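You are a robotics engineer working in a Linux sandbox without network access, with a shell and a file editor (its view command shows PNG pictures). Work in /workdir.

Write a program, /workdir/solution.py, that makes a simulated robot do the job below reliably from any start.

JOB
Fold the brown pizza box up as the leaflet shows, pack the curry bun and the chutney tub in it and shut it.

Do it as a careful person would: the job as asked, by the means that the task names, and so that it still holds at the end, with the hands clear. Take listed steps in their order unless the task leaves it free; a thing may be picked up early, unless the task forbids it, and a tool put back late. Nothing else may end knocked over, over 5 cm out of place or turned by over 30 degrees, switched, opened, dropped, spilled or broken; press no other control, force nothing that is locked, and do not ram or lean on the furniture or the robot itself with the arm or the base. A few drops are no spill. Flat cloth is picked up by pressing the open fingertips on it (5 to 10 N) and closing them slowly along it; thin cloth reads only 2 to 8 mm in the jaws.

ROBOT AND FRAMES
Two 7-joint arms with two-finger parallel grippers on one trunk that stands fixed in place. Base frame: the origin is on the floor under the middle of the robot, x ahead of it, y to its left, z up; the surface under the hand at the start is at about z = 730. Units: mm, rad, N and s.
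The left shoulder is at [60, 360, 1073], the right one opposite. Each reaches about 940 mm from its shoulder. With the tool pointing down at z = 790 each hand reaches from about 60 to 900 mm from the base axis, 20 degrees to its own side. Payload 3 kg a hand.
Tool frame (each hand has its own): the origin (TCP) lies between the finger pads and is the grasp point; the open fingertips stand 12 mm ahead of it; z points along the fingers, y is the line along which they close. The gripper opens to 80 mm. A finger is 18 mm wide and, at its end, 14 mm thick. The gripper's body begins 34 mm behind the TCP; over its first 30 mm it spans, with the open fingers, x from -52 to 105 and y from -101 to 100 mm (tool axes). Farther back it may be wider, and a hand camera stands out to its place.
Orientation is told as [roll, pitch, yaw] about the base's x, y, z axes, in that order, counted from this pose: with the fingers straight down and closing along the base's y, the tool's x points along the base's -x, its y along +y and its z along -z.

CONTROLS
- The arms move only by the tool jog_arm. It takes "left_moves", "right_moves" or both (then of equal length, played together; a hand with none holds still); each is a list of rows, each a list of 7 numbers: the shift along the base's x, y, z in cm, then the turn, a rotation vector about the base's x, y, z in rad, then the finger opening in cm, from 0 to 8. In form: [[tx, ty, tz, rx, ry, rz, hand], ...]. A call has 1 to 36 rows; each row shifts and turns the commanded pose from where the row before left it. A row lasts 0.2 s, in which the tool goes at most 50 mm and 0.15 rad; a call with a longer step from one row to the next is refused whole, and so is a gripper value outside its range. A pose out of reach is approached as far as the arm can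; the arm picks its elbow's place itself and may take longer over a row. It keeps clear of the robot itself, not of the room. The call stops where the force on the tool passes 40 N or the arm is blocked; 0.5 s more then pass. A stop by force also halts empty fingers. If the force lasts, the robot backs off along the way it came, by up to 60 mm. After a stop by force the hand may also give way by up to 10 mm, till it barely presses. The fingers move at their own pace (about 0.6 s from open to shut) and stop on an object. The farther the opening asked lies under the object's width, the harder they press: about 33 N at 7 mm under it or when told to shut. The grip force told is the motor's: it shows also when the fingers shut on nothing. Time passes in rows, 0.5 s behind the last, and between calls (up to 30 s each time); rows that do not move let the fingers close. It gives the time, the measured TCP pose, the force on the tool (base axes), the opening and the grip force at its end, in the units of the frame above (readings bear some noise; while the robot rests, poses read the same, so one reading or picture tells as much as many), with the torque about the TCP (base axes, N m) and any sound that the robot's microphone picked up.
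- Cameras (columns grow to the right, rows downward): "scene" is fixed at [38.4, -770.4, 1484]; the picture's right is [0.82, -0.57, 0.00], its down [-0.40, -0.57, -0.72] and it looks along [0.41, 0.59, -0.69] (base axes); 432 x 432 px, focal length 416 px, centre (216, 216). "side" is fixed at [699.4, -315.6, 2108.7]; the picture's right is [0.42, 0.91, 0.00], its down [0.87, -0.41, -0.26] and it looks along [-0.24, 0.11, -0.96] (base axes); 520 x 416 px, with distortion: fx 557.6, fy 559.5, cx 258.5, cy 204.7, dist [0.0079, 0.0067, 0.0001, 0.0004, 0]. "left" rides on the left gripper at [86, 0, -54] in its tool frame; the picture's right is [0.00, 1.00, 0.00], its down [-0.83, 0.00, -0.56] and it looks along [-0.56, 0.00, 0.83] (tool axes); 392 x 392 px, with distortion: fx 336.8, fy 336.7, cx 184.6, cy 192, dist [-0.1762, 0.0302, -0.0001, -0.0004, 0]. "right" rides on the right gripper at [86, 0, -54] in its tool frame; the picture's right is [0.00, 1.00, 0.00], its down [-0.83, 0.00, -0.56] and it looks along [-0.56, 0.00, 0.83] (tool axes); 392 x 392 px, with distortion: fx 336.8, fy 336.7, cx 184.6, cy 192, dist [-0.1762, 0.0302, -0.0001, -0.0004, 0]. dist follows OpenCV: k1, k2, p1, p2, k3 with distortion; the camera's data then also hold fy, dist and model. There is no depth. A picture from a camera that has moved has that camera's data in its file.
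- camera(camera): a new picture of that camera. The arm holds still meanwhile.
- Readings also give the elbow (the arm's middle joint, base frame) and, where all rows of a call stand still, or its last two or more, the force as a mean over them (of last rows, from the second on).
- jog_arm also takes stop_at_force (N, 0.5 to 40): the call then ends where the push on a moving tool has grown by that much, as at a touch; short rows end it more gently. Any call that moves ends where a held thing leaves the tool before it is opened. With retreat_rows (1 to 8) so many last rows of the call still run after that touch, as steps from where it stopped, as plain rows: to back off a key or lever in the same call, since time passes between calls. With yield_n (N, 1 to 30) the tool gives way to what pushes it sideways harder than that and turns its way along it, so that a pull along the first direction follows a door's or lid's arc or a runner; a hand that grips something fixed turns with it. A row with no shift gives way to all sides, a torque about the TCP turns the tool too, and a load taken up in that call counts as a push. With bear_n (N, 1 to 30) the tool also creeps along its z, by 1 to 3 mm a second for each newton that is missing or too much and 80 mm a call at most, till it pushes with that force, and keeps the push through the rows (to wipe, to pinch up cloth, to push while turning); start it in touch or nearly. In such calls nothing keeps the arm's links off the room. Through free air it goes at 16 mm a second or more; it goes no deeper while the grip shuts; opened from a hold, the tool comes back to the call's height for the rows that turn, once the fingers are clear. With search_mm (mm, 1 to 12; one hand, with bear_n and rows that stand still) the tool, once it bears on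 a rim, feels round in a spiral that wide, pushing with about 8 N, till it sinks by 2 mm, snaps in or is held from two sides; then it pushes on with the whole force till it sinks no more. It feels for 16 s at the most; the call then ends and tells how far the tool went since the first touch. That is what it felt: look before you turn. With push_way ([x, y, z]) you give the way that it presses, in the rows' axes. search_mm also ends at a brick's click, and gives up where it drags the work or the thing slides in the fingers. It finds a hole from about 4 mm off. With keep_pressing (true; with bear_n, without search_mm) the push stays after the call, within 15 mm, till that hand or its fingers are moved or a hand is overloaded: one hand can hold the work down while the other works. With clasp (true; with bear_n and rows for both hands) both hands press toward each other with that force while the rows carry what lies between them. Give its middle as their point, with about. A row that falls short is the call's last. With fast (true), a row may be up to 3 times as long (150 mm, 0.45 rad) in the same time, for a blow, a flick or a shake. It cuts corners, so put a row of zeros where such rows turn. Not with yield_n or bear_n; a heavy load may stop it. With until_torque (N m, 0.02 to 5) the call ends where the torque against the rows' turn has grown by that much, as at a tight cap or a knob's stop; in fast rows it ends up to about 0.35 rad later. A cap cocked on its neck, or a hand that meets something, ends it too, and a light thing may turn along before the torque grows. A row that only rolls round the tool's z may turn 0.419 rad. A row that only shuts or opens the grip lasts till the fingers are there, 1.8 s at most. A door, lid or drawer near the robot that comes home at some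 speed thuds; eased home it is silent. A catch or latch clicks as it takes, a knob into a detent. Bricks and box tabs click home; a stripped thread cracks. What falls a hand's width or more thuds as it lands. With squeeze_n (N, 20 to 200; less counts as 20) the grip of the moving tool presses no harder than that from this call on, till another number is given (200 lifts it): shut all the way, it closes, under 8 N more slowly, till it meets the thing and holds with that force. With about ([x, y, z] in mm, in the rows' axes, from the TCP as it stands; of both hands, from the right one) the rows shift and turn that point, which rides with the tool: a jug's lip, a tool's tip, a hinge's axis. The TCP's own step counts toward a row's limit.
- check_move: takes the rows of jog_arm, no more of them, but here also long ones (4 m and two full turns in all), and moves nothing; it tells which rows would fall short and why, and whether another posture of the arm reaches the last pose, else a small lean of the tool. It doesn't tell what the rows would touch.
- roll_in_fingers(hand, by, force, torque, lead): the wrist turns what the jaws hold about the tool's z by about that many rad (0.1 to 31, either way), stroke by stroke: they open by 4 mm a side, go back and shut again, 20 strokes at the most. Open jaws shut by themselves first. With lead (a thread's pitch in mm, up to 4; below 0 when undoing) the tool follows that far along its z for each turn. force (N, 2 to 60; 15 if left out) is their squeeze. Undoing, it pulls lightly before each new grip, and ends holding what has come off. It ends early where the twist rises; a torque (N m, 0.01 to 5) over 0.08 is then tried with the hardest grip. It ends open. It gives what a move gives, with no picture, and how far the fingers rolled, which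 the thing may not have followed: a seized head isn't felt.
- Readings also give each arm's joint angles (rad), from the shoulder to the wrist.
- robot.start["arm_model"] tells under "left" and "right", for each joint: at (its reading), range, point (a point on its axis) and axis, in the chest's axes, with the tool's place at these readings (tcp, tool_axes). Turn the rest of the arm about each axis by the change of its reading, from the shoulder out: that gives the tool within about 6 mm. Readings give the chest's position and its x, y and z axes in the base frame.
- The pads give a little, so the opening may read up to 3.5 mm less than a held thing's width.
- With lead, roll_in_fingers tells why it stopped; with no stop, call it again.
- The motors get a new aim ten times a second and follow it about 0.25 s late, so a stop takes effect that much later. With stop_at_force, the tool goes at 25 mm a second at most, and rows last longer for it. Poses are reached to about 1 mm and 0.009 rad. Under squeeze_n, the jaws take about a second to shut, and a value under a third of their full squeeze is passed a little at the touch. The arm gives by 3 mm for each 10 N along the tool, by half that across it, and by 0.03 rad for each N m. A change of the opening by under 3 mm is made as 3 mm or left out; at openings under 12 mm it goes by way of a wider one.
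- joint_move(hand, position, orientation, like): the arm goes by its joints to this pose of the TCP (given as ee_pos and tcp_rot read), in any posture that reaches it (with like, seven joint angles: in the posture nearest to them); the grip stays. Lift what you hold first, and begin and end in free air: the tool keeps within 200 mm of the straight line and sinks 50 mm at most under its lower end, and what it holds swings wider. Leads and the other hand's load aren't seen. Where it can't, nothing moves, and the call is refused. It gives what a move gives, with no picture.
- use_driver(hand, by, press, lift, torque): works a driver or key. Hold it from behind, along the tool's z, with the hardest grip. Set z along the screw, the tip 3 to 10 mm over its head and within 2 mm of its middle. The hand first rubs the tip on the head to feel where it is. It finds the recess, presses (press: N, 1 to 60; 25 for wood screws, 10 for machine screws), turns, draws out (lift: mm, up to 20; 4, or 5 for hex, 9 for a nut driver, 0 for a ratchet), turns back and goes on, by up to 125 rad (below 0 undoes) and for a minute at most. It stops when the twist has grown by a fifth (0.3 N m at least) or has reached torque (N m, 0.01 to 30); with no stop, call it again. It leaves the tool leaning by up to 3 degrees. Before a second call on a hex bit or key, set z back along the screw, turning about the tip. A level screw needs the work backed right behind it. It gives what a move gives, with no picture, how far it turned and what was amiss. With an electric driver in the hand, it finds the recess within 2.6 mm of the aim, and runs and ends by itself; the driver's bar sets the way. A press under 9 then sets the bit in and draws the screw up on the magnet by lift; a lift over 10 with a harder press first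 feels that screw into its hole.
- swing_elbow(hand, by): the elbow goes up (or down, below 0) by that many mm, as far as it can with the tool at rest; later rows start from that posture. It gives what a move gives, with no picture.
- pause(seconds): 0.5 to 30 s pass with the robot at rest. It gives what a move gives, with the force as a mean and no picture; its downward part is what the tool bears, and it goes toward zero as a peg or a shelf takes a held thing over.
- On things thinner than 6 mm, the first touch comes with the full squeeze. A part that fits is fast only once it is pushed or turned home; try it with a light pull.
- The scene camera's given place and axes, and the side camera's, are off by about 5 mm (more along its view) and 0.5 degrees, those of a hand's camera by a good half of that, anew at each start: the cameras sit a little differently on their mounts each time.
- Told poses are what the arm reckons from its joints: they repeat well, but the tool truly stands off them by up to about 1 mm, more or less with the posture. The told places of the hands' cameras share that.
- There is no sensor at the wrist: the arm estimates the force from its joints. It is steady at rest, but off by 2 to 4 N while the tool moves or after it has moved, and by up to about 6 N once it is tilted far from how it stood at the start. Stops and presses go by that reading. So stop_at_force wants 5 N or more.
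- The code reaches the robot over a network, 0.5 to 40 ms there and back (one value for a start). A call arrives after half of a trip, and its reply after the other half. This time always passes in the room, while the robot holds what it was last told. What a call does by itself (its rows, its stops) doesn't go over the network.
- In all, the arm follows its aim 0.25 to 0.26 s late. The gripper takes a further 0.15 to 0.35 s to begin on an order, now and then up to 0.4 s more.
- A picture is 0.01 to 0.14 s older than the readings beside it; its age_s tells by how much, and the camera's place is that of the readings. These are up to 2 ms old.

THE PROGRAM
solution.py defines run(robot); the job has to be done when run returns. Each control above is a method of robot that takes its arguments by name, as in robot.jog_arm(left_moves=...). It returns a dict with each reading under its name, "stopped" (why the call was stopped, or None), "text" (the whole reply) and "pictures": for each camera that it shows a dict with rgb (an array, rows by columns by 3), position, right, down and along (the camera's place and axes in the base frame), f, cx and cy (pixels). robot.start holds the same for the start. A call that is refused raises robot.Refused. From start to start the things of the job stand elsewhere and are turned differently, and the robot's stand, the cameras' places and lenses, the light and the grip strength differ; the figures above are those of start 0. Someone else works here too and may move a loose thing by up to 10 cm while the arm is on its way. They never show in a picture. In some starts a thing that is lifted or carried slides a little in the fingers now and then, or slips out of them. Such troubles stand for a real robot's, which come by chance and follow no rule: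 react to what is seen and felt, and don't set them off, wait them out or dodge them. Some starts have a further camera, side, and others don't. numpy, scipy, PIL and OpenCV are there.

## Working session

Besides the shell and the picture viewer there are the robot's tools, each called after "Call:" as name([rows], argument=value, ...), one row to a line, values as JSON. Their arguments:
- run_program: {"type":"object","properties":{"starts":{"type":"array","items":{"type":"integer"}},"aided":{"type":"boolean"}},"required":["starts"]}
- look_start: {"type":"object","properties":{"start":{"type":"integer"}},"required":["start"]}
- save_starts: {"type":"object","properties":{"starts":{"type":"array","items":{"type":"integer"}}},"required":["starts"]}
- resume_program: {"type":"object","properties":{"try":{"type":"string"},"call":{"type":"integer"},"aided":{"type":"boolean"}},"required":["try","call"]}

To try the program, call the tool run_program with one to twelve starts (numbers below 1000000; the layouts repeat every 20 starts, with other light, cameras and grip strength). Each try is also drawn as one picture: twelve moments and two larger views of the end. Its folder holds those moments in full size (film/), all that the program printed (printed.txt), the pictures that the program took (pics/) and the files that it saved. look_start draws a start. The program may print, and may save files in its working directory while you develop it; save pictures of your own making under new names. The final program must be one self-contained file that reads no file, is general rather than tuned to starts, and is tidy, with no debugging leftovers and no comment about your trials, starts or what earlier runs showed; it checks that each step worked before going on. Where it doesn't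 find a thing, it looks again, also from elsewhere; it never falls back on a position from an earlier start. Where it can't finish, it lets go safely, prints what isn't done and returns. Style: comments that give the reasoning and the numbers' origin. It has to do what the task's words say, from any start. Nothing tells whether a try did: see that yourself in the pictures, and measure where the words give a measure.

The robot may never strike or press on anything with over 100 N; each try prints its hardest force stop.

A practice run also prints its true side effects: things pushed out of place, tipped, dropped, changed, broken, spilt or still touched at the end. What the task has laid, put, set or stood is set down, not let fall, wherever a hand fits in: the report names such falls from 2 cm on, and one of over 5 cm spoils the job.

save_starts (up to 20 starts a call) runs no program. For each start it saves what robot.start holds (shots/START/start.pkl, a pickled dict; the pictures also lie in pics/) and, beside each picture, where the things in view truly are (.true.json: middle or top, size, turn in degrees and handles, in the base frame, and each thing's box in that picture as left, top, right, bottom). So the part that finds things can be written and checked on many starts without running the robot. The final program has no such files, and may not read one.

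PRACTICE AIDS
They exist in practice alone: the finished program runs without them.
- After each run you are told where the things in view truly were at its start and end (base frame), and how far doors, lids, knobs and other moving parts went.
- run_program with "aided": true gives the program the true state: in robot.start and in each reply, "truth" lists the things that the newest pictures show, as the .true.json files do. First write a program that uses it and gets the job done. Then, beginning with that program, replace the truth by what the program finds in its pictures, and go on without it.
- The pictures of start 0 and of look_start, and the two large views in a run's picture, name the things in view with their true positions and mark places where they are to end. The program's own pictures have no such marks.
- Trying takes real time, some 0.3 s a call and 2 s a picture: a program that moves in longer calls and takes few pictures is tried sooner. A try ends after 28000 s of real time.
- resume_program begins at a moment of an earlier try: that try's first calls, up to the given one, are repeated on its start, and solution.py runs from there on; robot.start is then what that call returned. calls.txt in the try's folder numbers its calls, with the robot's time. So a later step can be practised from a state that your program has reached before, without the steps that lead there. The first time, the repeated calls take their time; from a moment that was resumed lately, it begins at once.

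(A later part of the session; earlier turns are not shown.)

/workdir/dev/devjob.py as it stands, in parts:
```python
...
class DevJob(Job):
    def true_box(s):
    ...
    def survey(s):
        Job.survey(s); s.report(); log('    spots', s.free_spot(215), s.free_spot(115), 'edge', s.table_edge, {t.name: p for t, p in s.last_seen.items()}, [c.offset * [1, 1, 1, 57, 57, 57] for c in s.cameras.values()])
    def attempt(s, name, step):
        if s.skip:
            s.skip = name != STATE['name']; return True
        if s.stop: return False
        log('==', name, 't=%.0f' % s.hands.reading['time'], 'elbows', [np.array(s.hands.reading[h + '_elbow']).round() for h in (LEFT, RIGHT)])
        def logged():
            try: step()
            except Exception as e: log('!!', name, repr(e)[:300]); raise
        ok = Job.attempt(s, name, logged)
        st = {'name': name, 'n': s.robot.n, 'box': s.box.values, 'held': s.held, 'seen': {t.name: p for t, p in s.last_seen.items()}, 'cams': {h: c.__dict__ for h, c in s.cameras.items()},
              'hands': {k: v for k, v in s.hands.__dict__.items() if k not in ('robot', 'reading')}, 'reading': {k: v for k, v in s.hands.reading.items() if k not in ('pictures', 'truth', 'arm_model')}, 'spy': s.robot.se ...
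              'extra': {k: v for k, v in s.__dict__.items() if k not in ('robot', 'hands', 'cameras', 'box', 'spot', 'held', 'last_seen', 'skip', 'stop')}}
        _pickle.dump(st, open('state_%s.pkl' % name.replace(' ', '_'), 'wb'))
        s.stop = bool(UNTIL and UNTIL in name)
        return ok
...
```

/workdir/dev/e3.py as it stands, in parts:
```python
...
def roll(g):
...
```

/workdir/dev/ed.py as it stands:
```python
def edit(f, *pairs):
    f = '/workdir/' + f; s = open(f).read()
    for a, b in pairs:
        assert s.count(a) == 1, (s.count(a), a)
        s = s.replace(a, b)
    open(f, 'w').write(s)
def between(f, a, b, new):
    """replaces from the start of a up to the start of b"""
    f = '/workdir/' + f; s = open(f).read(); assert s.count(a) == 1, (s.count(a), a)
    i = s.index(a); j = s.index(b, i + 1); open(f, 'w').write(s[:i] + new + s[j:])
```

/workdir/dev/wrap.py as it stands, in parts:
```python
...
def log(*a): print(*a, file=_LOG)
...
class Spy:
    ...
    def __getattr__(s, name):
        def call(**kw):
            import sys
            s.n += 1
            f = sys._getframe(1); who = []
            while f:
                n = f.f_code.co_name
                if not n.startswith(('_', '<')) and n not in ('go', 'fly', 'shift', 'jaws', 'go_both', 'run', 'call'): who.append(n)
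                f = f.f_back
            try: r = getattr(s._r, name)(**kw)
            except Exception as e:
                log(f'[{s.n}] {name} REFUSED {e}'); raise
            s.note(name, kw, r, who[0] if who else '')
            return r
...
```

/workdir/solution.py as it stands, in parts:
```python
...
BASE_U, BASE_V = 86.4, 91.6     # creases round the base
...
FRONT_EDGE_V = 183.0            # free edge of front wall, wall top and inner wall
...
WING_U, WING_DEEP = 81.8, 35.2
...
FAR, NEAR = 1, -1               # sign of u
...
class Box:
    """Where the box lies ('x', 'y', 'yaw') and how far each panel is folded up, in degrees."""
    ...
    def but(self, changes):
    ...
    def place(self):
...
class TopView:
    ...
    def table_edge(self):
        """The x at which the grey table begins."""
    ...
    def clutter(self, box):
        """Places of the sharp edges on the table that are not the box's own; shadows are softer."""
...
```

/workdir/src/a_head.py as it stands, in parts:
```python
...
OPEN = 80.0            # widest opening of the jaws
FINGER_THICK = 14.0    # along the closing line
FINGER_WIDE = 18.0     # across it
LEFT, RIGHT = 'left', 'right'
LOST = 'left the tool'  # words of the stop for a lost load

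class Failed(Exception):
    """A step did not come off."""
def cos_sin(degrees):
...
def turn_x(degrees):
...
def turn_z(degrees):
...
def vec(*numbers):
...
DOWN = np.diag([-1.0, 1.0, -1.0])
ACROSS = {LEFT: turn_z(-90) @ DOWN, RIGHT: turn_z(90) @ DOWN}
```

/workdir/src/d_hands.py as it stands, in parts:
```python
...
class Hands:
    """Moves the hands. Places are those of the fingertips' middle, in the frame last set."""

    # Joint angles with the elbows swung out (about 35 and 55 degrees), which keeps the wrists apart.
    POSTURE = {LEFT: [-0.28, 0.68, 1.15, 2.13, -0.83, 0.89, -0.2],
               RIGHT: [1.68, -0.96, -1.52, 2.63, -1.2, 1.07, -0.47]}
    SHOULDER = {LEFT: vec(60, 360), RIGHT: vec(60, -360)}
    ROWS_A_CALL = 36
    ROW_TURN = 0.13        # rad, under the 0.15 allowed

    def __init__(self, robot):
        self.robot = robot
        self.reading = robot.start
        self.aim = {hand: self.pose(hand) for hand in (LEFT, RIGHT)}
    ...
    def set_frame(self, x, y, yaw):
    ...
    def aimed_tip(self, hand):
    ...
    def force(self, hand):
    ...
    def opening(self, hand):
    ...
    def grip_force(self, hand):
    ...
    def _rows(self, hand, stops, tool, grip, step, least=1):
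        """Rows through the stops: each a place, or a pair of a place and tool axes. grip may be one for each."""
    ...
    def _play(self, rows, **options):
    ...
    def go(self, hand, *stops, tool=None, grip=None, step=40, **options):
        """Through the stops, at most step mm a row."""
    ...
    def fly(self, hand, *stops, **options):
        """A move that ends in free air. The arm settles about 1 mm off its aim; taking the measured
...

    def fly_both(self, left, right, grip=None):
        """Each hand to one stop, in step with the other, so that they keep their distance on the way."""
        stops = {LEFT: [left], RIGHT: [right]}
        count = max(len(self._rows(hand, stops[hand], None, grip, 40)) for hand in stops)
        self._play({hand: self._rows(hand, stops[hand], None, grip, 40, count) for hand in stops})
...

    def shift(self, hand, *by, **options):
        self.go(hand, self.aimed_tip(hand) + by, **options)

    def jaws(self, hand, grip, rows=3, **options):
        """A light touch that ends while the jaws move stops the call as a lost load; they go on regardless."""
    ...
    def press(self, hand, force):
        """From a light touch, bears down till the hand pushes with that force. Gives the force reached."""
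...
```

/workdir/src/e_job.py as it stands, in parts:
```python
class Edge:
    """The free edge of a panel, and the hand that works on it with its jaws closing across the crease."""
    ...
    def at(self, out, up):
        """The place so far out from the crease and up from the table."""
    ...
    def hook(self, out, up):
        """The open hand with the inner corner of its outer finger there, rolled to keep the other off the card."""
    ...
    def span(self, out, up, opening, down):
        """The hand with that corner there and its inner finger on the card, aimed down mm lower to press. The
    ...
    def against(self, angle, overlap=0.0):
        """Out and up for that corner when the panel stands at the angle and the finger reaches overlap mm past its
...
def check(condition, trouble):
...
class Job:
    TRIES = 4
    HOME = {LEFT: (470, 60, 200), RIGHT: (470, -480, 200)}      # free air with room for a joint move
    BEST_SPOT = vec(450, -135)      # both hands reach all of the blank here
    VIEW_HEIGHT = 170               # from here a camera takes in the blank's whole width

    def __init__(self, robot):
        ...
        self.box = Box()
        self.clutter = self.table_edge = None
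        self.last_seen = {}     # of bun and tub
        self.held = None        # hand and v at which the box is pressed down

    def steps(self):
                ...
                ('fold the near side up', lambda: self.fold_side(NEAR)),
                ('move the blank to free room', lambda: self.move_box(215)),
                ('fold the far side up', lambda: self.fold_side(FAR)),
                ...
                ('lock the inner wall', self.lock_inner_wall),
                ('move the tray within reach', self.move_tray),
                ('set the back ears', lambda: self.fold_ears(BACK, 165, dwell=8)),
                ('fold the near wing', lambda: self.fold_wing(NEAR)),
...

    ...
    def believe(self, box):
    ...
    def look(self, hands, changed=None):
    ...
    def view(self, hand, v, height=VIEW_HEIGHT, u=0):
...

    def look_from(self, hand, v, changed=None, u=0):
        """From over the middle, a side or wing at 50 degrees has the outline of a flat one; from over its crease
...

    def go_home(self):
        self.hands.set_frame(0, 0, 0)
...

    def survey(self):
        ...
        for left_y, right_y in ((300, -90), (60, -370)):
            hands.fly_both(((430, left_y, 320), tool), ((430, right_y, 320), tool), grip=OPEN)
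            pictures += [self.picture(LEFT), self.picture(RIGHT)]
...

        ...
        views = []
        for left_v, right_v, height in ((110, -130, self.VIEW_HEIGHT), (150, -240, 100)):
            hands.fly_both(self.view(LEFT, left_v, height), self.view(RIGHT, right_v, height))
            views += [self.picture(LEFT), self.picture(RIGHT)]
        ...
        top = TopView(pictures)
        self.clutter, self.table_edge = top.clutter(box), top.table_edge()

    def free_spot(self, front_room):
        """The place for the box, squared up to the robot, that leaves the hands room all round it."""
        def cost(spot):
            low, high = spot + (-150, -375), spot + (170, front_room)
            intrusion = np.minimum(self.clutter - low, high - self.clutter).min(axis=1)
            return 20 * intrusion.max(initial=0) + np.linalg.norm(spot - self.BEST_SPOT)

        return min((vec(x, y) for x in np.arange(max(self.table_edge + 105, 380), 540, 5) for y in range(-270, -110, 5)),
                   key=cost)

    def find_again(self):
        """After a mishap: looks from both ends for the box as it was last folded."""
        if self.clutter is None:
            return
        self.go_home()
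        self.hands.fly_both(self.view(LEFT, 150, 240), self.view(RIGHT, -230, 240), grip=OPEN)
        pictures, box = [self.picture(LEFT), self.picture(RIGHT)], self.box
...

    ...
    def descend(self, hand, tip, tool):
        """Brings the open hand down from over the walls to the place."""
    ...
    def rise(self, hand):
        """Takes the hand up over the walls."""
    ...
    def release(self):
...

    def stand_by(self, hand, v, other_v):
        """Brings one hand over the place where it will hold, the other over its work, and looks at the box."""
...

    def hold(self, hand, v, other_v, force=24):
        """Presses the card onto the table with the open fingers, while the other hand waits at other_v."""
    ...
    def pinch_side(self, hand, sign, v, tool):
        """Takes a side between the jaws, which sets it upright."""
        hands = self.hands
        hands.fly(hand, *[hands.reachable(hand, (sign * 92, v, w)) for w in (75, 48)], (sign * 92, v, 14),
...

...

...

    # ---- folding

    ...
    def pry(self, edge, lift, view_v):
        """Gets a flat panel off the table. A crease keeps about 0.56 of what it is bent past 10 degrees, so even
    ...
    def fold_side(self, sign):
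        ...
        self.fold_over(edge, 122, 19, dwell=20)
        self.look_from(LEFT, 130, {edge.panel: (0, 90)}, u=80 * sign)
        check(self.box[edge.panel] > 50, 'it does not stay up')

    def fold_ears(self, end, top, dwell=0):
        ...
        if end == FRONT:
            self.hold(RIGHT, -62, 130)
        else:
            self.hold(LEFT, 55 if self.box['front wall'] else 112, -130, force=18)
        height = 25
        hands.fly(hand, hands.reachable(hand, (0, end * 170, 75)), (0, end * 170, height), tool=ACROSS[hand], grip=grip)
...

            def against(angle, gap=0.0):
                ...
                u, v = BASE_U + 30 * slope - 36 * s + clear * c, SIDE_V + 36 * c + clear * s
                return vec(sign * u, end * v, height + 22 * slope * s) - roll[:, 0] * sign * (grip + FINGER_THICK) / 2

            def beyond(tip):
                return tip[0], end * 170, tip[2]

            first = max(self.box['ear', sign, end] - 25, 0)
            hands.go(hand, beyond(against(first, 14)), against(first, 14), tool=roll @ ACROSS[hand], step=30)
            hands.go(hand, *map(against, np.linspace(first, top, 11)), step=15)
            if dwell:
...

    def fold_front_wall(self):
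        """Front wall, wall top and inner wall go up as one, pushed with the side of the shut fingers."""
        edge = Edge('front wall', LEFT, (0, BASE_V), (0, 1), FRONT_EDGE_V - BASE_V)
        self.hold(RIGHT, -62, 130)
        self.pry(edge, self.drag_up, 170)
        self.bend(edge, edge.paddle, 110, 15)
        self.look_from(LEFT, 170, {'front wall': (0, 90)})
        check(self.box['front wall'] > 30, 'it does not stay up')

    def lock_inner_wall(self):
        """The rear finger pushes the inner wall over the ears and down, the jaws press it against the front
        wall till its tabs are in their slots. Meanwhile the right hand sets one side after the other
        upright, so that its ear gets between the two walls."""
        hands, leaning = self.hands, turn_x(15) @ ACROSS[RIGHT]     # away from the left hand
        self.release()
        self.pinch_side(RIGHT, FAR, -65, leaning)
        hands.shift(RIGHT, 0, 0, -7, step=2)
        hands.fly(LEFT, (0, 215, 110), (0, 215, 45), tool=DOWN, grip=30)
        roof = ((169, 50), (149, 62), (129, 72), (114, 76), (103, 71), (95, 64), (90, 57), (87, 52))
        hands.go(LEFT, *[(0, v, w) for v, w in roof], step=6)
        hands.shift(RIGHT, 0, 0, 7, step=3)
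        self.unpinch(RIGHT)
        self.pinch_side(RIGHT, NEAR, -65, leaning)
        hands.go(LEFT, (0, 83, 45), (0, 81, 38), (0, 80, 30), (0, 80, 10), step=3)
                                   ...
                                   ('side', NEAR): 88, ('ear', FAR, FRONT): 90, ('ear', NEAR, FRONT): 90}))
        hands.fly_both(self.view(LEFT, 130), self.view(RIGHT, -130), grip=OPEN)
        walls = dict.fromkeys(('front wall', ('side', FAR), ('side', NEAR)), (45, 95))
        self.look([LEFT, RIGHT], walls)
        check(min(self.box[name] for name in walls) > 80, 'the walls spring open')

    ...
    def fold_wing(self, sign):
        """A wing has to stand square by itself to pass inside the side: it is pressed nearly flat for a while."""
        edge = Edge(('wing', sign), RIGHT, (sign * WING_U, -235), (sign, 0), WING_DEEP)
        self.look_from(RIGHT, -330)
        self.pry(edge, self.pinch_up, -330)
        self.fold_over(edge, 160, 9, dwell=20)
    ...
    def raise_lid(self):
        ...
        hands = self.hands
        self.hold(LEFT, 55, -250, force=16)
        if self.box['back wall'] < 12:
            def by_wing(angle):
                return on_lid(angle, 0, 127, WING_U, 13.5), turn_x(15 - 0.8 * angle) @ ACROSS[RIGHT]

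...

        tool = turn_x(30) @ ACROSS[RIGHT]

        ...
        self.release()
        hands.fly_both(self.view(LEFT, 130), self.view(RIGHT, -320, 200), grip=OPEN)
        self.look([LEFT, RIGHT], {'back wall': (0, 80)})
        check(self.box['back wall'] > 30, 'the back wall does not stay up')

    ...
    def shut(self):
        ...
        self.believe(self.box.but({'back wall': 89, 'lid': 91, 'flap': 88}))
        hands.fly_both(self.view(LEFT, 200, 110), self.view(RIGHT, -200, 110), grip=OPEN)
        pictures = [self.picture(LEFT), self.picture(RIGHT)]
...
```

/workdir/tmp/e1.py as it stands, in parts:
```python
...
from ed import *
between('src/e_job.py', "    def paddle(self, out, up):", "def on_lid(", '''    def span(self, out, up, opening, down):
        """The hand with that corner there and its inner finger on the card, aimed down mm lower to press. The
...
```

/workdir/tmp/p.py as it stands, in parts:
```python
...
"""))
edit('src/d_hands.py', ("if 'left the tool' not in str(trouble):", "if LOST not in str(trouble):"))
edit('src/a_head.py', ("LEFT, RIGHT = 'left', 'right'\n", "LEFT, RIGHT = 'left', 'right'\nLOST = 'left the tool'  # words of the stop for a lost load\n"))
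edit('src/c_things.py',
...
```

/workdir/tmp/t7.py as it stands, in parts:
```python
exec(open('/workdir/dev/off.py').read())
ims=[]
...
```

View /workdir/start0/pics/000_scene.png

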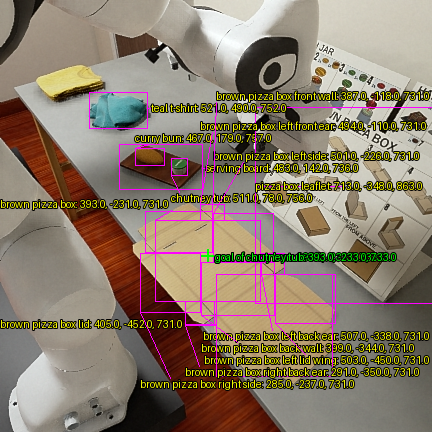

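```bash
cd /workdir && nproc; free -g | head -2; for d in runs/078* runs/062* runs/077* runs/076* runs/075*; do echo $d $(grep "real time" $d/log.txt) $(grep -c . $d/log.txt) $(stat -c %y $d/log.txt | cut -c12-19); done; ls tmp dev; sed -n '/def bend/,/def fold_side/p' tmp/src_bak2/e_job.py; sed -n '/class Edge/,/def on_lid/p' tmp/src_bak2/e_job.py
```

```text
2
               total        used        free      shared  buff/cache   available
Mem:               3           0           3           0           0           3
runs/078_start10 real time 994 s 369 07:33:53
runs/078_start11 real time 1640 s 584 07:44:39
runs/078_start18 real time 57 s 37 07:18:16
runs/078_start3 real time 658 s 228 07:28:17
runs/062_start1 real time 1246 s 363 04:56:11
runs/062_start10 real time 192 s 79 04:38:37
runs/062_start13 real time 1207 s 368 04:55:32
runs/062_start6 real time 932 s 263 04:50:57
runs/077_start13 real time 538 s 18 07:08:02
runs/076_start13 real time 330 s 18 06:57:50
runs/075_start13 real time 156 s 79 06:50:08
dev:
b0.py
b1.py
b2.py
devjob.py
e1.py
e2.py
e3.py
e4.py
ed.py
lib0.py
lib1.py
lib2.py
mk.py
off.py
p1.py
vis.py
wrap.py
x1.py
x2.py
x3.py

tmp:
a.png
b.png
bitebase.py
e1.py
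extra.py
lockbase.py
log.txt
mos.py
p.py
r.py
r020.png
r022.png
reach.py
reach2.py
s0.png
scenes0.png
scenes1.png
src_bak1
src_bak2
t1.py
t10.py
t11.py
t12.py
t2.py
t3.py
t4.py
t5.py
t6.py
t7.py
t8.py
t9.py
tab.py
top.py
    def bend(self, edge, finger, top, under, dwell=0, press=()):
        """Slides the finger under a pried panel and carries it over to the angle top. The longer the crease is
        kept there, the less it springs back."""
        hands, hand, depth = self.hands, edge.hand, edge.depth
        rest = max(self.box[edge.panel], 0)
        out = depth * cos_sin(rest)[0]
        hands.fly(hand, finger(out + 8, depth + 30), finger(out + 8, 8), grip=OPEN * (finger == edge.hook), step=30)
        way = [edge.arc(angle, 5, under) for angle in (*range(20, top, 10), top) if angle > rest]
        hands.go(hand, *[finger(*place) for place in ((out + 5, 2), (out - 3, 2), *way, *press)], step=6)
        if dwell:
            hands.wait(dwell)
        back = [edge.arc(angle, 5, under) for angle in range(top - 10, 60, -15)]
        clear = (0.8 * depth + 5, 0.75 * depth), (0.8 * depth + 5, depth + 40)
        hands.go(hand, *[finger(*place) for place in (*back, *clear)], step=20)

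    def fold_side(self, sign):
class Edge:
    """The free edge of a panel, and the hand that works on it with its jaws closing across the crease."""

    def __init__(self, panel, hand, crease, outward, depth):
        self.panel, self.hand, self.depth = panel, hand, depth
        self.crease, self.outward = vec(*crease, 0), vec(*outward, 0)
        self.upright = ACROSS[hand] if outward[0] else DOWN

    def at(self, out, up):
        """The place so far out from the crease and up from the table."""
        return self.crease + out * self.outward + vec(0, 0, up)

    def rolled(self, degrees):
        """Tool axes with the outer finger raised."""
        return cv2.Rodrigues(np.cross(self.outward, (0, 0, 1)) * math.radians(degrees))[0] @ self.upright

    def hook(self, out, up):
        """The open hand with the inner corner of its outer finger there, rolled to keep the other off the card."""
        return self.at(out - 39.5, up + 2.3), self.rolled(-2.5)

    def paddle(self, out, up):
        """The shut hand, turned by a quarter, with the corner of its fingers' sides there."""
        return self.at(out + FINGER_WIDE / 2, up), ACROSS[self.hand]

    def arc(self, angle, into, under):
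        """Out and up for a finger against the panel at that angle, under mm below its edge and pressed into it."""
        c, s = cos_sin(angle)
        if angle > 90:
            out, up = (self.depth - under) * c, (self.depth - under) * s
        else:
            out, up = (self.depth - into) * c, (self.depth - 0.3 * into) * s - under
        return out + CARD / 2 * s, up + CARD / 2 * (1 - c)

    def span(self, angle, opening, down):
        """The hand with its outer finger on the edge at that angle and the inner one on the card, aimed down mm lower."""
        out, up = self.depth * vec(*cos_sin(angle))
        roll = math.degrees(math.asin((up - CARD) / (opening + FINGER_THICK)))
        c, s = cos_sin(roll)
        return self.at(out - c * opening / 2, up - s * opening / 2 - down), self.rolled(roll + min(angle / 4, 2))


def on_lid(back_wall, lid, along, u=0.0, inside=0.0):
```

```bash
cd /workdir && sed -n '/def fold_wing/,/def raise_lid/p' tmp/src_bak2/e_job.py; ./lg 078_start11 '==|!!' 230; ./lg 078_start10 '==|!!' 230
```

```text
    def fold_wing(self, sign):
        """A wing has to stand square by itself to pass inside the side: it is pressed down flat for a while."""
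        hand, v, view_v, holder, held_v = (LEFT, -187, -120, RIGHT, -298) if sign == NEAR else (RIGHT, -278, -330, LEFT, -165)
        edge = Edge(('wing', sign), hand, (sign * WING_U, v), (sign, 0), WING_DEEP)
        self.stand_by(holder, held_v + 15 * sign, view_v)
        self.pry(edge, self.pinch_up, view_v)
        self.hold(holder, held_v, view_v)
        self.bend(edge, edge.hook, 160, 9, dwell=20, press=[(-25, up) for up in (9, 7, 5)])
        self.look_from(hand, view_v, {edge.panel: (0, 110)}, u=75 * sign)
        check(self.box[edge.panel] > 82, 'it springs back too far')

    def fold_flap(self):
        """The flap has to stay about 15 degrees short of square: its spring is what holds the lid shut."""
        edge = Edge('flap', RIGHT, (0, FLAP_V), (0, -1), FLAP_DEEP)
        self.stand_by(LEFT, -100, -350)
        self.pry(edge, self.pinch_up, -350)
        self.hold(LEFT, -185, -350)
        self.bend(edge, edge.paddle, 145, 8)
        self.release()
        self.hands.fly_both(self.view(LEFT, 55), (self.view(RIGHT, -260, u=-40)[0], DOWN), grip=OPEN)     # along the crease
        self.look([LEFT, RIGHT], {'flap': (0, 110)})
        check(self.box['flap'] > 55, 'it springs back too far')

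    def raise_lid(self):
== find the blank t=0 elbows [array([ 136.,  337., 1390.]), array([ 106., -348., 1396.])]
== fold the near side up t=18 elbows [array([ 262.,  316., 1326.]), array([  97., -683., 1108.])]
== move the blank to free room t=110 elbows [array([ 205.,  319., 1363.]), array([ 239., -633., 1086.])]
== fold the far side up t=131 elbows [array([ 233.,  346., 1349.]), array([ 133., -662., 1173.])]
== fold the back ears in t=223 elbows [array([ 242.,  337., 1343.]), array([ 262., -612., 1122.])]
== fold the front ears in t=251 elbows [array([ 304.,  275., 1273.]), array([  86., -506., 1364.])]
== fold the front wall up t=277 elbows [array([ 197.,  334., 1368.]), array([ 285., -473., 1281.])]
== lock the inner wall t=360 elbows [array([ 140.,  315., 1386.]), array([ 285., -474., 1280.])]
== move the tray within reach t=422 elbows [array([ 213.,  348., 1362.]), array([  59., -403., 1397.])]
== set the back ears t=422 elbows [array([ 213.,  348., 1362.]), array([  59., -403., 1397.])]
== fold the near wing t=467 elbows [array([ 322.,  260., 1241.]), array([  49., -368., 1399.])]
!! fold the near wing Failed('left hand out of reach, approached as far as the arm can: row 1 (row 1: the arm would meet the other arm; short by 13.0 mm and 0.0 rad)')
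== fold the far wing t=568 elbows [array([ 261.,  188., 1264.]), array([  21., -684., 1090.])]
== fold the flap t=701 elbows [array([ 279.,  125., 1133.]), array([   7., -661., 1187.])]
!! fold the flap Failed('stopped in row 2 (left hand): the arm was blocked (hand on the other arm); the commanded pose is now the measured one')
!! fold the flap Failed('it springs back too far')
!! fold the flap Failed('stopped in row 4 (left hand): the arm was blocked (hand on something outside); the commanded pose is now the measured one')
!! fold the flap Failed('right hand out of reach, approached as far as the arm can: row 2 (row 2: the arm would meet the other arm; short by 3.0 mm and 0.0 rad)')
== find the blank t=0 elbows [array([ 130.,  324., 1390.]), array([  46., -358., 1399.])]
== fold the near side up t=18 elbows [array([ 263.,  282., 1317.]), array([ -57., -661., 1122.])]
== move the blank to free room t=78 elbows [array([ 202.,  291., 1359.]), array([ 245., -493., 1307.])]
== fold the far side up t=96 elbows [array([ 271.,  281., 1310.]), array([  38., -564., 1327.])]
== fold the back ears in t=203 elbows [array([ 274.,  276., 1305.]), array([ 236., -523., 1294.])]
== fold the front ears in t=231 elbows [array([ 305.,  217., 1235.]), array([  42., -488., 1373.])]
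!! fold the front ears in Failed('stopped in row 5 (left hand): the arm was blocked (arm near the other arm); the commanded pose is now the measured one')
== fold the front wall up t=279 elbows [array([ 262.,  293., 1321.]), array([ 143., -675., 1103.])]
== lock the inner wall t=361 elbows [array([ 240.,  310., 1341.]), array([ 143., -674., 1104.])]
== move the tray within reach t=423 elbows [array([ 257.,  290., 1324.]), array([  50., -223., 1369.])]
== set the back ears t=442 elbows [array([ 227.,  333., 1353.]), array([   4., -204., 1354.])]
== fold the near wing t=486 elbows [array([ 321.,  258., 1241.]), array([  53., -369., 1399.])]
!! fold the near wing Failed('left hand out of reach, approached as far as the arm can: row 1 (row 1: the arm would meet the other arm; short by 11.0 mm and 0.0 rad)')
!! fold the near wing Failed('left hand out of reach, approached as far as the arm can: row 2 (row 2: the arm would meet the other arm; short by 9.0 mm and 0.052 rad)')
```

```bash
cd /workdir && cat > tmp/e2.py <<'EOF'
import sys; sys.path.insert(0, '/workdir/dev')
from ed import *
edit('src/a_head.py', ("LOST = 'left", "OTHER = {LEFT: RIGHT, RIGHT: LEFT}\nLOST = 'left"))
edit('src/a_head.py', ("ACROSS = {LEFT: turn_z(-90) @ DOWN, RIGHT: turn_z(90) @ DOWN}\n",
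'''ACROSS = {LEFT: turn_z(-90) @ DOWN, RIGHT: turn_z(90) @ DOWN}


def leaning(hand, degrees):
    """The hand across, with its wrist tipped away from the other arm."""
    return turn_x(degrees if hand == RIGHT else -degrees) @ ACROSS[hand]
'''))
edit('src/d_hands.py', ('''    # Joint angles with the elbows swung out (about 35 and 55 degrees), which keeps the wrists apart.
''', '''    # Joint angles. The left elbow is swung out by 35 degrees, which keeps the wrists apart; the right one stays
    # over its shoulder, since the room's wall may be near.
'''), ("RIGHT: [1.68, -0.96, -1.52, 2.63, -1.2, 1.07, -0.47]}", "RIGHT: [0.3, -0.2, -0.4, 2.3, -0.2, 0.9, -1.4]}"))
f = 'src/e_job.py'
edit(f, ('''    HOME = {LEFT: (470, 60, 200), RIGHT: (470, -480, 200)}      # free air with room for a joint move
    BEST_SPOT = vec(450, -135)      # both hands reach all of the blank here
''', '''    HOME = {LEFT: (470, 60, 200), RIGHT: (480, -400, 200)}      # free air with room for a joint move
    REST_V = {LEFT: 170, RIGHT: -300}       # a hand waits over its own end of the blank
    BEST_SPOT = vec(450, -100)      # both arms are at ease over the blank here
'''),
("lambda: self.move_box(215)", "self.move_box"),
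("                ('move the tray within reach', self.move_tray),\n", ""))
between(f, "    def look_from(", "    def go_home(", '''    def look_from(self, hand, v, changed=None, u=0, height=VIEW_HEIGHT):
        """Looks with one hand from there and with the other, unless it holds the box, from where it waits."""
        views = {hand: self.view(hand, v, height, u)}
        if not self.held:
            views[OTHER[hand]] = self.view(OTHER[hand], self.REST_V[OTHER[hand]])
        self.hands.fly_together(views)
        self.look(views, changed)

''')
between('src/d_hands.py', "    def fly_both(", "    def shift(", '''    def fly_together(self, stops):
        """Each open hand to its stop, in step with the other, so that they keep their distance on the way."""
        count = max(len(self._rows(hand, [stop], None, OPEN, 40)) for hand, stop in stops.items())
        self._play({hand: self._rows(hand, [stop], None, OPEN, 40, count) for hand, stop in stops.items()})
        self.aim.update({hand: self.pose(hand) for hand in stops})

''')
edit(f,
("hands.fly_both(((430, left_y, 320), tool), ((430, right_y, 320), tool), grip=OPEN)", "hands.fly_together({LEFT: ((430, left_y, 320), tool), RIGHT: ((430, right_y, 320), tool)})"),
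("hands.fly_both(self.view(LEFT, left_v, height), self.view(RIGHT, right_v, height))", "hands.fly_together({LEFT: self.view(LEFT, left_v, height), RIGHT: self.view(RIGHT, right_v, height)})"),
("((110, -130, self.VIEW_HEIGHT), (150, -240, 100))", "((120, -150, self.VIEW_HEIGHT), (150, -240, 100))"),
("self.hands.fly_both(self.view(LEFT, 150, 240), self.view(RIGHT, -230, 240), grip=OPEN)", "self.hands.fly_together({LEFT: self.view(LEFT, 150, 240), RIGHT: self.view(RIGHT, -230, 240)})"),
("""        hands.fly_both(self.view(LEFT, 130), self.view(RIGHT, -130), grip=OPEN)
        walls = dict.fromkeys(('front wall', ('side', FAR), ('side', NEAR)), (45, 95))
        self.look([LEFT, RIGHT], walls)
""", """        walls = dict.fromkeys(('front wall', ('side', FAR), ('side', NEAR)), (45, 95))
        self.look_from(RIGHT, -130, walls)
"""),
("""        self.hands.fly_both(self.view(LEFT, 55), (self.view(RIGHT, -260, u=-40)[0], DOWN), grip=OPEN)     # along the crease
""", """        self.hands.fly_together({LEFT: self.view(LEFT, 100), RIGHT: (self.view(RIGHT, -260, u=-40)[0], DOWN)})     # along the crease
"""),
("""        hands.fly_both(self.view(LEFT, 130), self.view(RIGHT, -320, 200), grip=OPEN)
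        self.look([LEFT, RIGHT], {'back wall': (0, 80)})
""", """        self.look_from(RIGHT, -320, {'back wall': (0, 80)}, height=200)
"""),
("hands.fly_both(self.view(LEFT, 200, 110), self.view(RIGHT, -200, 110), grip=OPEN)", "hands.fly_together({LEFT: self.view(LEFT, 200, 110), RIGHT: self.view(RIGHT, -200, 110)})"),
("self.hold(LEFT, 55, -250, force=16)", "self.hold(LEFT, 55, force=16)"),
("turn_x(15 - 0.8 * angle) @ ACROSS[RIGHT]", "leaning(RIGHT, 15 - 0.8 * angle)"),
("tool = turn_x(30) @ ACROSS[RIGHT]", "tool = leaning(RIGHT, 30)"),
("hands, leaning = self.hands, turn_x(15) @ ACROSS[RIGHT]     # away from the left hand", "hands = self.hands"),
("self.pinch_side(RIGHT, FAR, -65, leaning)", "self.pinch_side(RIGHT, FAR, -65, leaning(RIGHT, 15))"),
("self.pinch_side(RIGHT, NEAR, -65, leaning)", "self.pinch_side(RIGHT, NEAR, -65, leaning(RIGHT, 15))"),
)
between(f, "    def free_spot(", "    def find_again(", '''    def free_spot(self):
        """The place for the box, squared up to the robot, that leaves the hands room all round it. It goes little
        to the right, where the pictures end."""
        best = vec(self.BEST_SPOT[0], max(self.BEST_SPOT[1], self.box['y']))

        def cost(spot):
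            low, high = spot + (-150, -375), spot + (170, 215)
            intrusion = np.minimum(self.clutter - low, high - self.clutter).min(axis=1)
            return 20 * intrusion.max(initial=0) + np.linalg.norm(spot - best)

        return min((vec(x, y) for x in np.arange(max(self.table_edge + 105, 380), 540, 5)
                    for y in self.box['y'] + np.arange(-80, 140, 5)), key=cost)

''')
edit(f, ("        self.clutter, self.table_edge = top.clutter(box), top.table_edge()\n", "        self.spot = self.free_spot(top.clutter(box), top.table_edge())\n"),
("def free_spot(self):", "def free_spot(self, clutter, table_edge):"),
("np.minimum(self.clutter - low, high - self.clutter)", "np.minimum(clutter - low, high - clutter)"),
("max(self.table_edge + 105, 380)", "max(table_edge + 105, 380)"),
("        self.clutter = self.table_edge = None\n", "        self.spot = None        # where the box is to be folded\n"),
("if self.clutter is None:", "if self.spot is None:"))
between(f, "    def stand_by(", "    # ---- folding", '''    def hold(self, hand, v, force=24):
        """Presses the card onto the table with the open fingers."""
        if self.held != (hand, v):
            self.release()
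            self.look_from(hand, v, height=90)
            u = np.clip(self.view(hand, v, 90)[0][0], 0, 22)        # farther out where the arm is cramped
            self.hands.fly(hand, (u, v, 12), step=30)
            self.hands.go(hand, (u, v, 4), (u, v, 1), step=2)
            self.held = hand, v
            check(self.hands.press(hand, force) > force / 2, 'the holding hand meets nothing')

    def pinch_side(self, hand, sign, v, tool):
        """Takes a side between the jaws, which sets it upright."""
        hands = self.hands
        self.descend(hand, (sign * 92, v, 14), tool)
        hands.go(hand, (sign * 92, v, 9), (sign * BASE_U, v, 9), step=3)
        hands.jaws(hand, 0, rows=5, squeeze_n=35)
        check(1 < hands.opening(hand) < 8, 'the side is not between the jaws')

    def unpinch(self, hand):
        self.hands.jaws(hand, OPEN)
        self.rise(hand)

    def move_box(self):
        """Slides the box to the free spot by its near side."""
        hands, goal = self.hands, vec(*self.spot, 0)
        for _ in range(self.TRIES):
            if (np.abs(self.box.place - goal) < (12, 15, 3)).all():
                return
            self.pinch_side(LEFT, NEAR, 0, ACROSS[LEFT])
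            start = self.box.place
            self.believe(self.box.but(zip(Box.PLACE, goal)))
            hands.fly(RIGHT, self.view(RIGHT, self.REST_V[RIGHT]))
            hands.set_frame(0, 0, 0)
            hands.go(LEFT, *[(turn_z(yaw) @ vec(-BASE_U, 0, 9) + (x, y, 0), turn_z(yaw) @ ACROSS[LEFT])
                             for x, y, yaw in np.linspace(start, goal, 13)[1:]], step=15)
            hands.set_frame(*goal)
            self.unpinch(LEFT)
            self.look_from(LEFT, 110)
        raise Failed('the box does not follow the hand')

''')
edit(f, ('''            self.hold(RIGHT, -62, 130)
        else:
            self.hold(LEFT, 55 if self.box['front wall'] else 112, -130, force=18)
''', '''            self.hold(RIGHT, -64)
        else:
            self.hold(LEFT, 64 if self.box['front wall'] else 112, force=18)
'''),
('''                return vec(sign * u, end * v, height + 22 * slope * s) - roll[:, 0] * sign * (grip + FINGER_THICK) / 2

            def beyond(tip):
                return tip[0], end * 170, tip[2]

            first = max(self.box['ear', sign, end] - 25, 0)
            hands.go(hand, beyond(against(first, 14)), against(first, 14), tool=roll @ ACROSS[hand], step=30)
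''', '''                tip = vec(sign * u, end * v, height + 22 * slope * s) - roll[:, 0] * sign * (grip + FINGER_THICK) / 2
                return tip, roll @ leaning(hand, min(angle / 8, 14))

            def beyond(stop):
                (u, _, w), _ = stop
                return (u, end * 170, w), roll @ ACROSS[hand]

            first = max(self.box['ear', sign, end] - 25, 0)
            hands.go(hand, beyond(against(first, 14)), against(first, 14), step=30)
'''))
between(f, "    def fold_front_wall(", "    def lock_inner_wall(", '''    def fold_front_wall(self):
        """Front wall, wall top and inner wall go up as one, pushed with the side of the shut fingers."""
        hands, edge = self.hands, Edge('front wall', LEFT, (0, BASE_V), (0, 1), FRONT_EDGE_V - BASE_V)

        def paddle(out, up, lean=0.0):
            return edge.at(out + FINGER_WIDE / 2, up), leaning(LEFT, lean)

        def pushing(angle):
            """The fingers reach 15 mm past the edge."""
            return paddle(*edge.against(angle, 15) - (5 * max(cos_sin(angle)[0], 0), 0), max(angle - 50, 0) / 4)

        self.hold(RIGHT, -64)
        self.pry(edge, self.drag_up, 170)
        rest = self.box['front wall']
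        out = edge.against(rest)[0]
        hands.fly(LEFT, paddle(out + 8, 120), paddle(out + 8, 8), grip=0, step=30)
        hands.go(LEFT, paddle(out + 5, 2), paddle(out - 3, 2), *[pushing(angle) for angle in range(20, 111, 10) if angle > rest],
                 step=6)
        hands.go(LEFT, *map(pushing, (100, 85, 70)), paddle(78, 70), paddle(78, 130), step=20)
        self.look_from(LEFT, 170, {'front wall': (0, 90)})
        check(self.box['front wall'] > 30, 'it does not stay up')

''')
edit(f, ('''        self.look_from(LEFT, 130, {edge.panel: (0, 90)}, u=80 * sign)
''', '''        self.look_from(LEFT, 130, {edge.panel: (0, 90)}, u=80 * sign)       # from the middle, 50 degrees look like none
'''),
('''        self.look_from(RIGHT, -330)
        self.pry(edge, self.pinch_up, -330)''', '''        self.release()
        self.look_from(RIGHT, -330)
        self.pry(edge, self.pinch_up, -330)'''))
edit('dev/devjob.py', ("log('    spots', s.free_spot(215), s.free_spot(115), 'edge', s.table_edge,", "log('    spot', s.spot,"), ("'box', 'spot', 'held'", "'box', 'held'"))
edit('dev/wrap.py', ("'go_both',", "'fly_together',"))
EOF
python3 tmp/e2.py && cat > tmp/study.py <<'EOF'

VARIANTS = {
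 'p22in':   dict(press=22, inward=2.0),
 'p18':     dict(press=18),
 'p18in':   dict(press=18, inward=2.0),
 'p18hov':  dict(press=18, hover=1.0, inward=1.0),
 'p22hov':  dict(press=22, hover=1.2, inward=1.0),
 'p18sq':   dict(press=18, squeeze=20, inward=1.0),
 'p15push': dict(press=15, hover=0.8, inward=3.5),
 'late':    dict(press=12, more=2.5, inward=1.0),
}
def _attempt(self, edge, press, inward=0, hover=0, squeeze=200, more=0):
    hands, hand, depth = self.hands, edge.hand, edge.depth
    T = self.true_box(); self.believe(self.box.but(zip(Box.PLACE, T.place))); p0 = T.place
    hands.fly(hand, edge.hook(depth + 7, 8), grip=OPEN, step=20)
    hands.go(hand, *[edge.hook(depth + 6, up) for up in (2.5, *np.arange(1.6, -2.1, -0.9))], step=3)
    level = np.clip(hands.tip(hand)[2] - edge.hook(0, 0)[0][2], -1, 1)
    hands.go(hand, edge.hook(depth + 6, level + 0.7), edge.hook(depth - 2, level + 0.7), step=2.5)
    def pose(angle, opening, down, share=1):
        out, up = edge.against(angle)
        tip, tool = edge.span(out, up, opening, down)
        extra = cv2.Rodrigues(np.cross(edge.outward, (0, 0, 1)) * math.radians(hover * max(0, 1 - angle / 6)))[0]
        return tip - inward * share * edge.outward, extra @ tool
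    hands.go(hand, pose(0, OPEN, 2, 0), step=2)
    for _ in range(4):
        missing = press - hands.force(hand)[2]
        if missing > 2:
            down = pose(0, OPEN, 0)[0][2] - hands.aimed_tip(hand)[2] + missing / 3.3
            hands.go(hand, pose(0, OPEN, down), step=2)
    down = pose(0, OPEN, 0)[0][2] - hands.aimed_tip(hand)[2]; F = hands.force(hand)
    angles = (0, 0, 0, 4.3, 8.8)
    grips = 76.5 - 3.1 * np.arange(len(angles)); why = ''
    try:
        hands.go(hand, *[pose(a, min(g + 7, OPEN), down + a / 24 + more * min(i, 3) / 3) for i, (a, g) in enumerate(zip(angles, grips))], grip=grips, squeeze_n=squeeze)
    except Failed as e: why = str(e)[:17] + ('*' if 'force' in str(e) else '?')
    T = self.true_box(); got = T[edge.panel]; g = hands.grip_force(hand)
    if not why: hands.go(hand, pose(2, 70, down), pose(0, 70, 0), step=3)
    hands.shift(hand, 0, 0, 8, step=6)
    return '%s%.0f/g%.0f F(%.0f %.0f) d%.0f %s' % ('OK' if got > 5.5 and not why else '--', got, g, F @ edge.outward, F[2], np.linalg.norm(T.place[:2] - p0[:2]), why)
def _study(self, edge, rounds=3):
    self.release(); self.look_from(edge.hand, -330)
    self.descend(edge.hand, *edge.hook(edge.depth + 7, 20))
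    for r in range(rounds):
        for name, kw in VARIANTS.items():
            if self.true_box()[edge.panel] > 3.5: log('@@ lifted for good'); break
            try: log('@@', name, _attempt(self, edge, **kw))
            except Failed as e: log('@@', name, 'ERR', str(e)[:80]); self.hands.shift(edge.hand, 0, 0, 10)
    self.rise(edge.hand)
_steps = Job.steps
Job.steps = lambda self: _steps(self)[:4] + [('study', lambda: _study(self, Edge(('wing', FAR), RIGHT, (WING_U, -235), (1, 0), WING_DEEP))),
    ('near wing', lambda: self.fold_wing(NEAR)), ('flap', self.fold_flap), ('far wing', lambda: self.fold_wing(FAR))]
EOF
./mk tries=2 extra=tmp/study.py; python3 -m pyflakes solution.py 2>/dev/null | head
```

```text
(no output)
```

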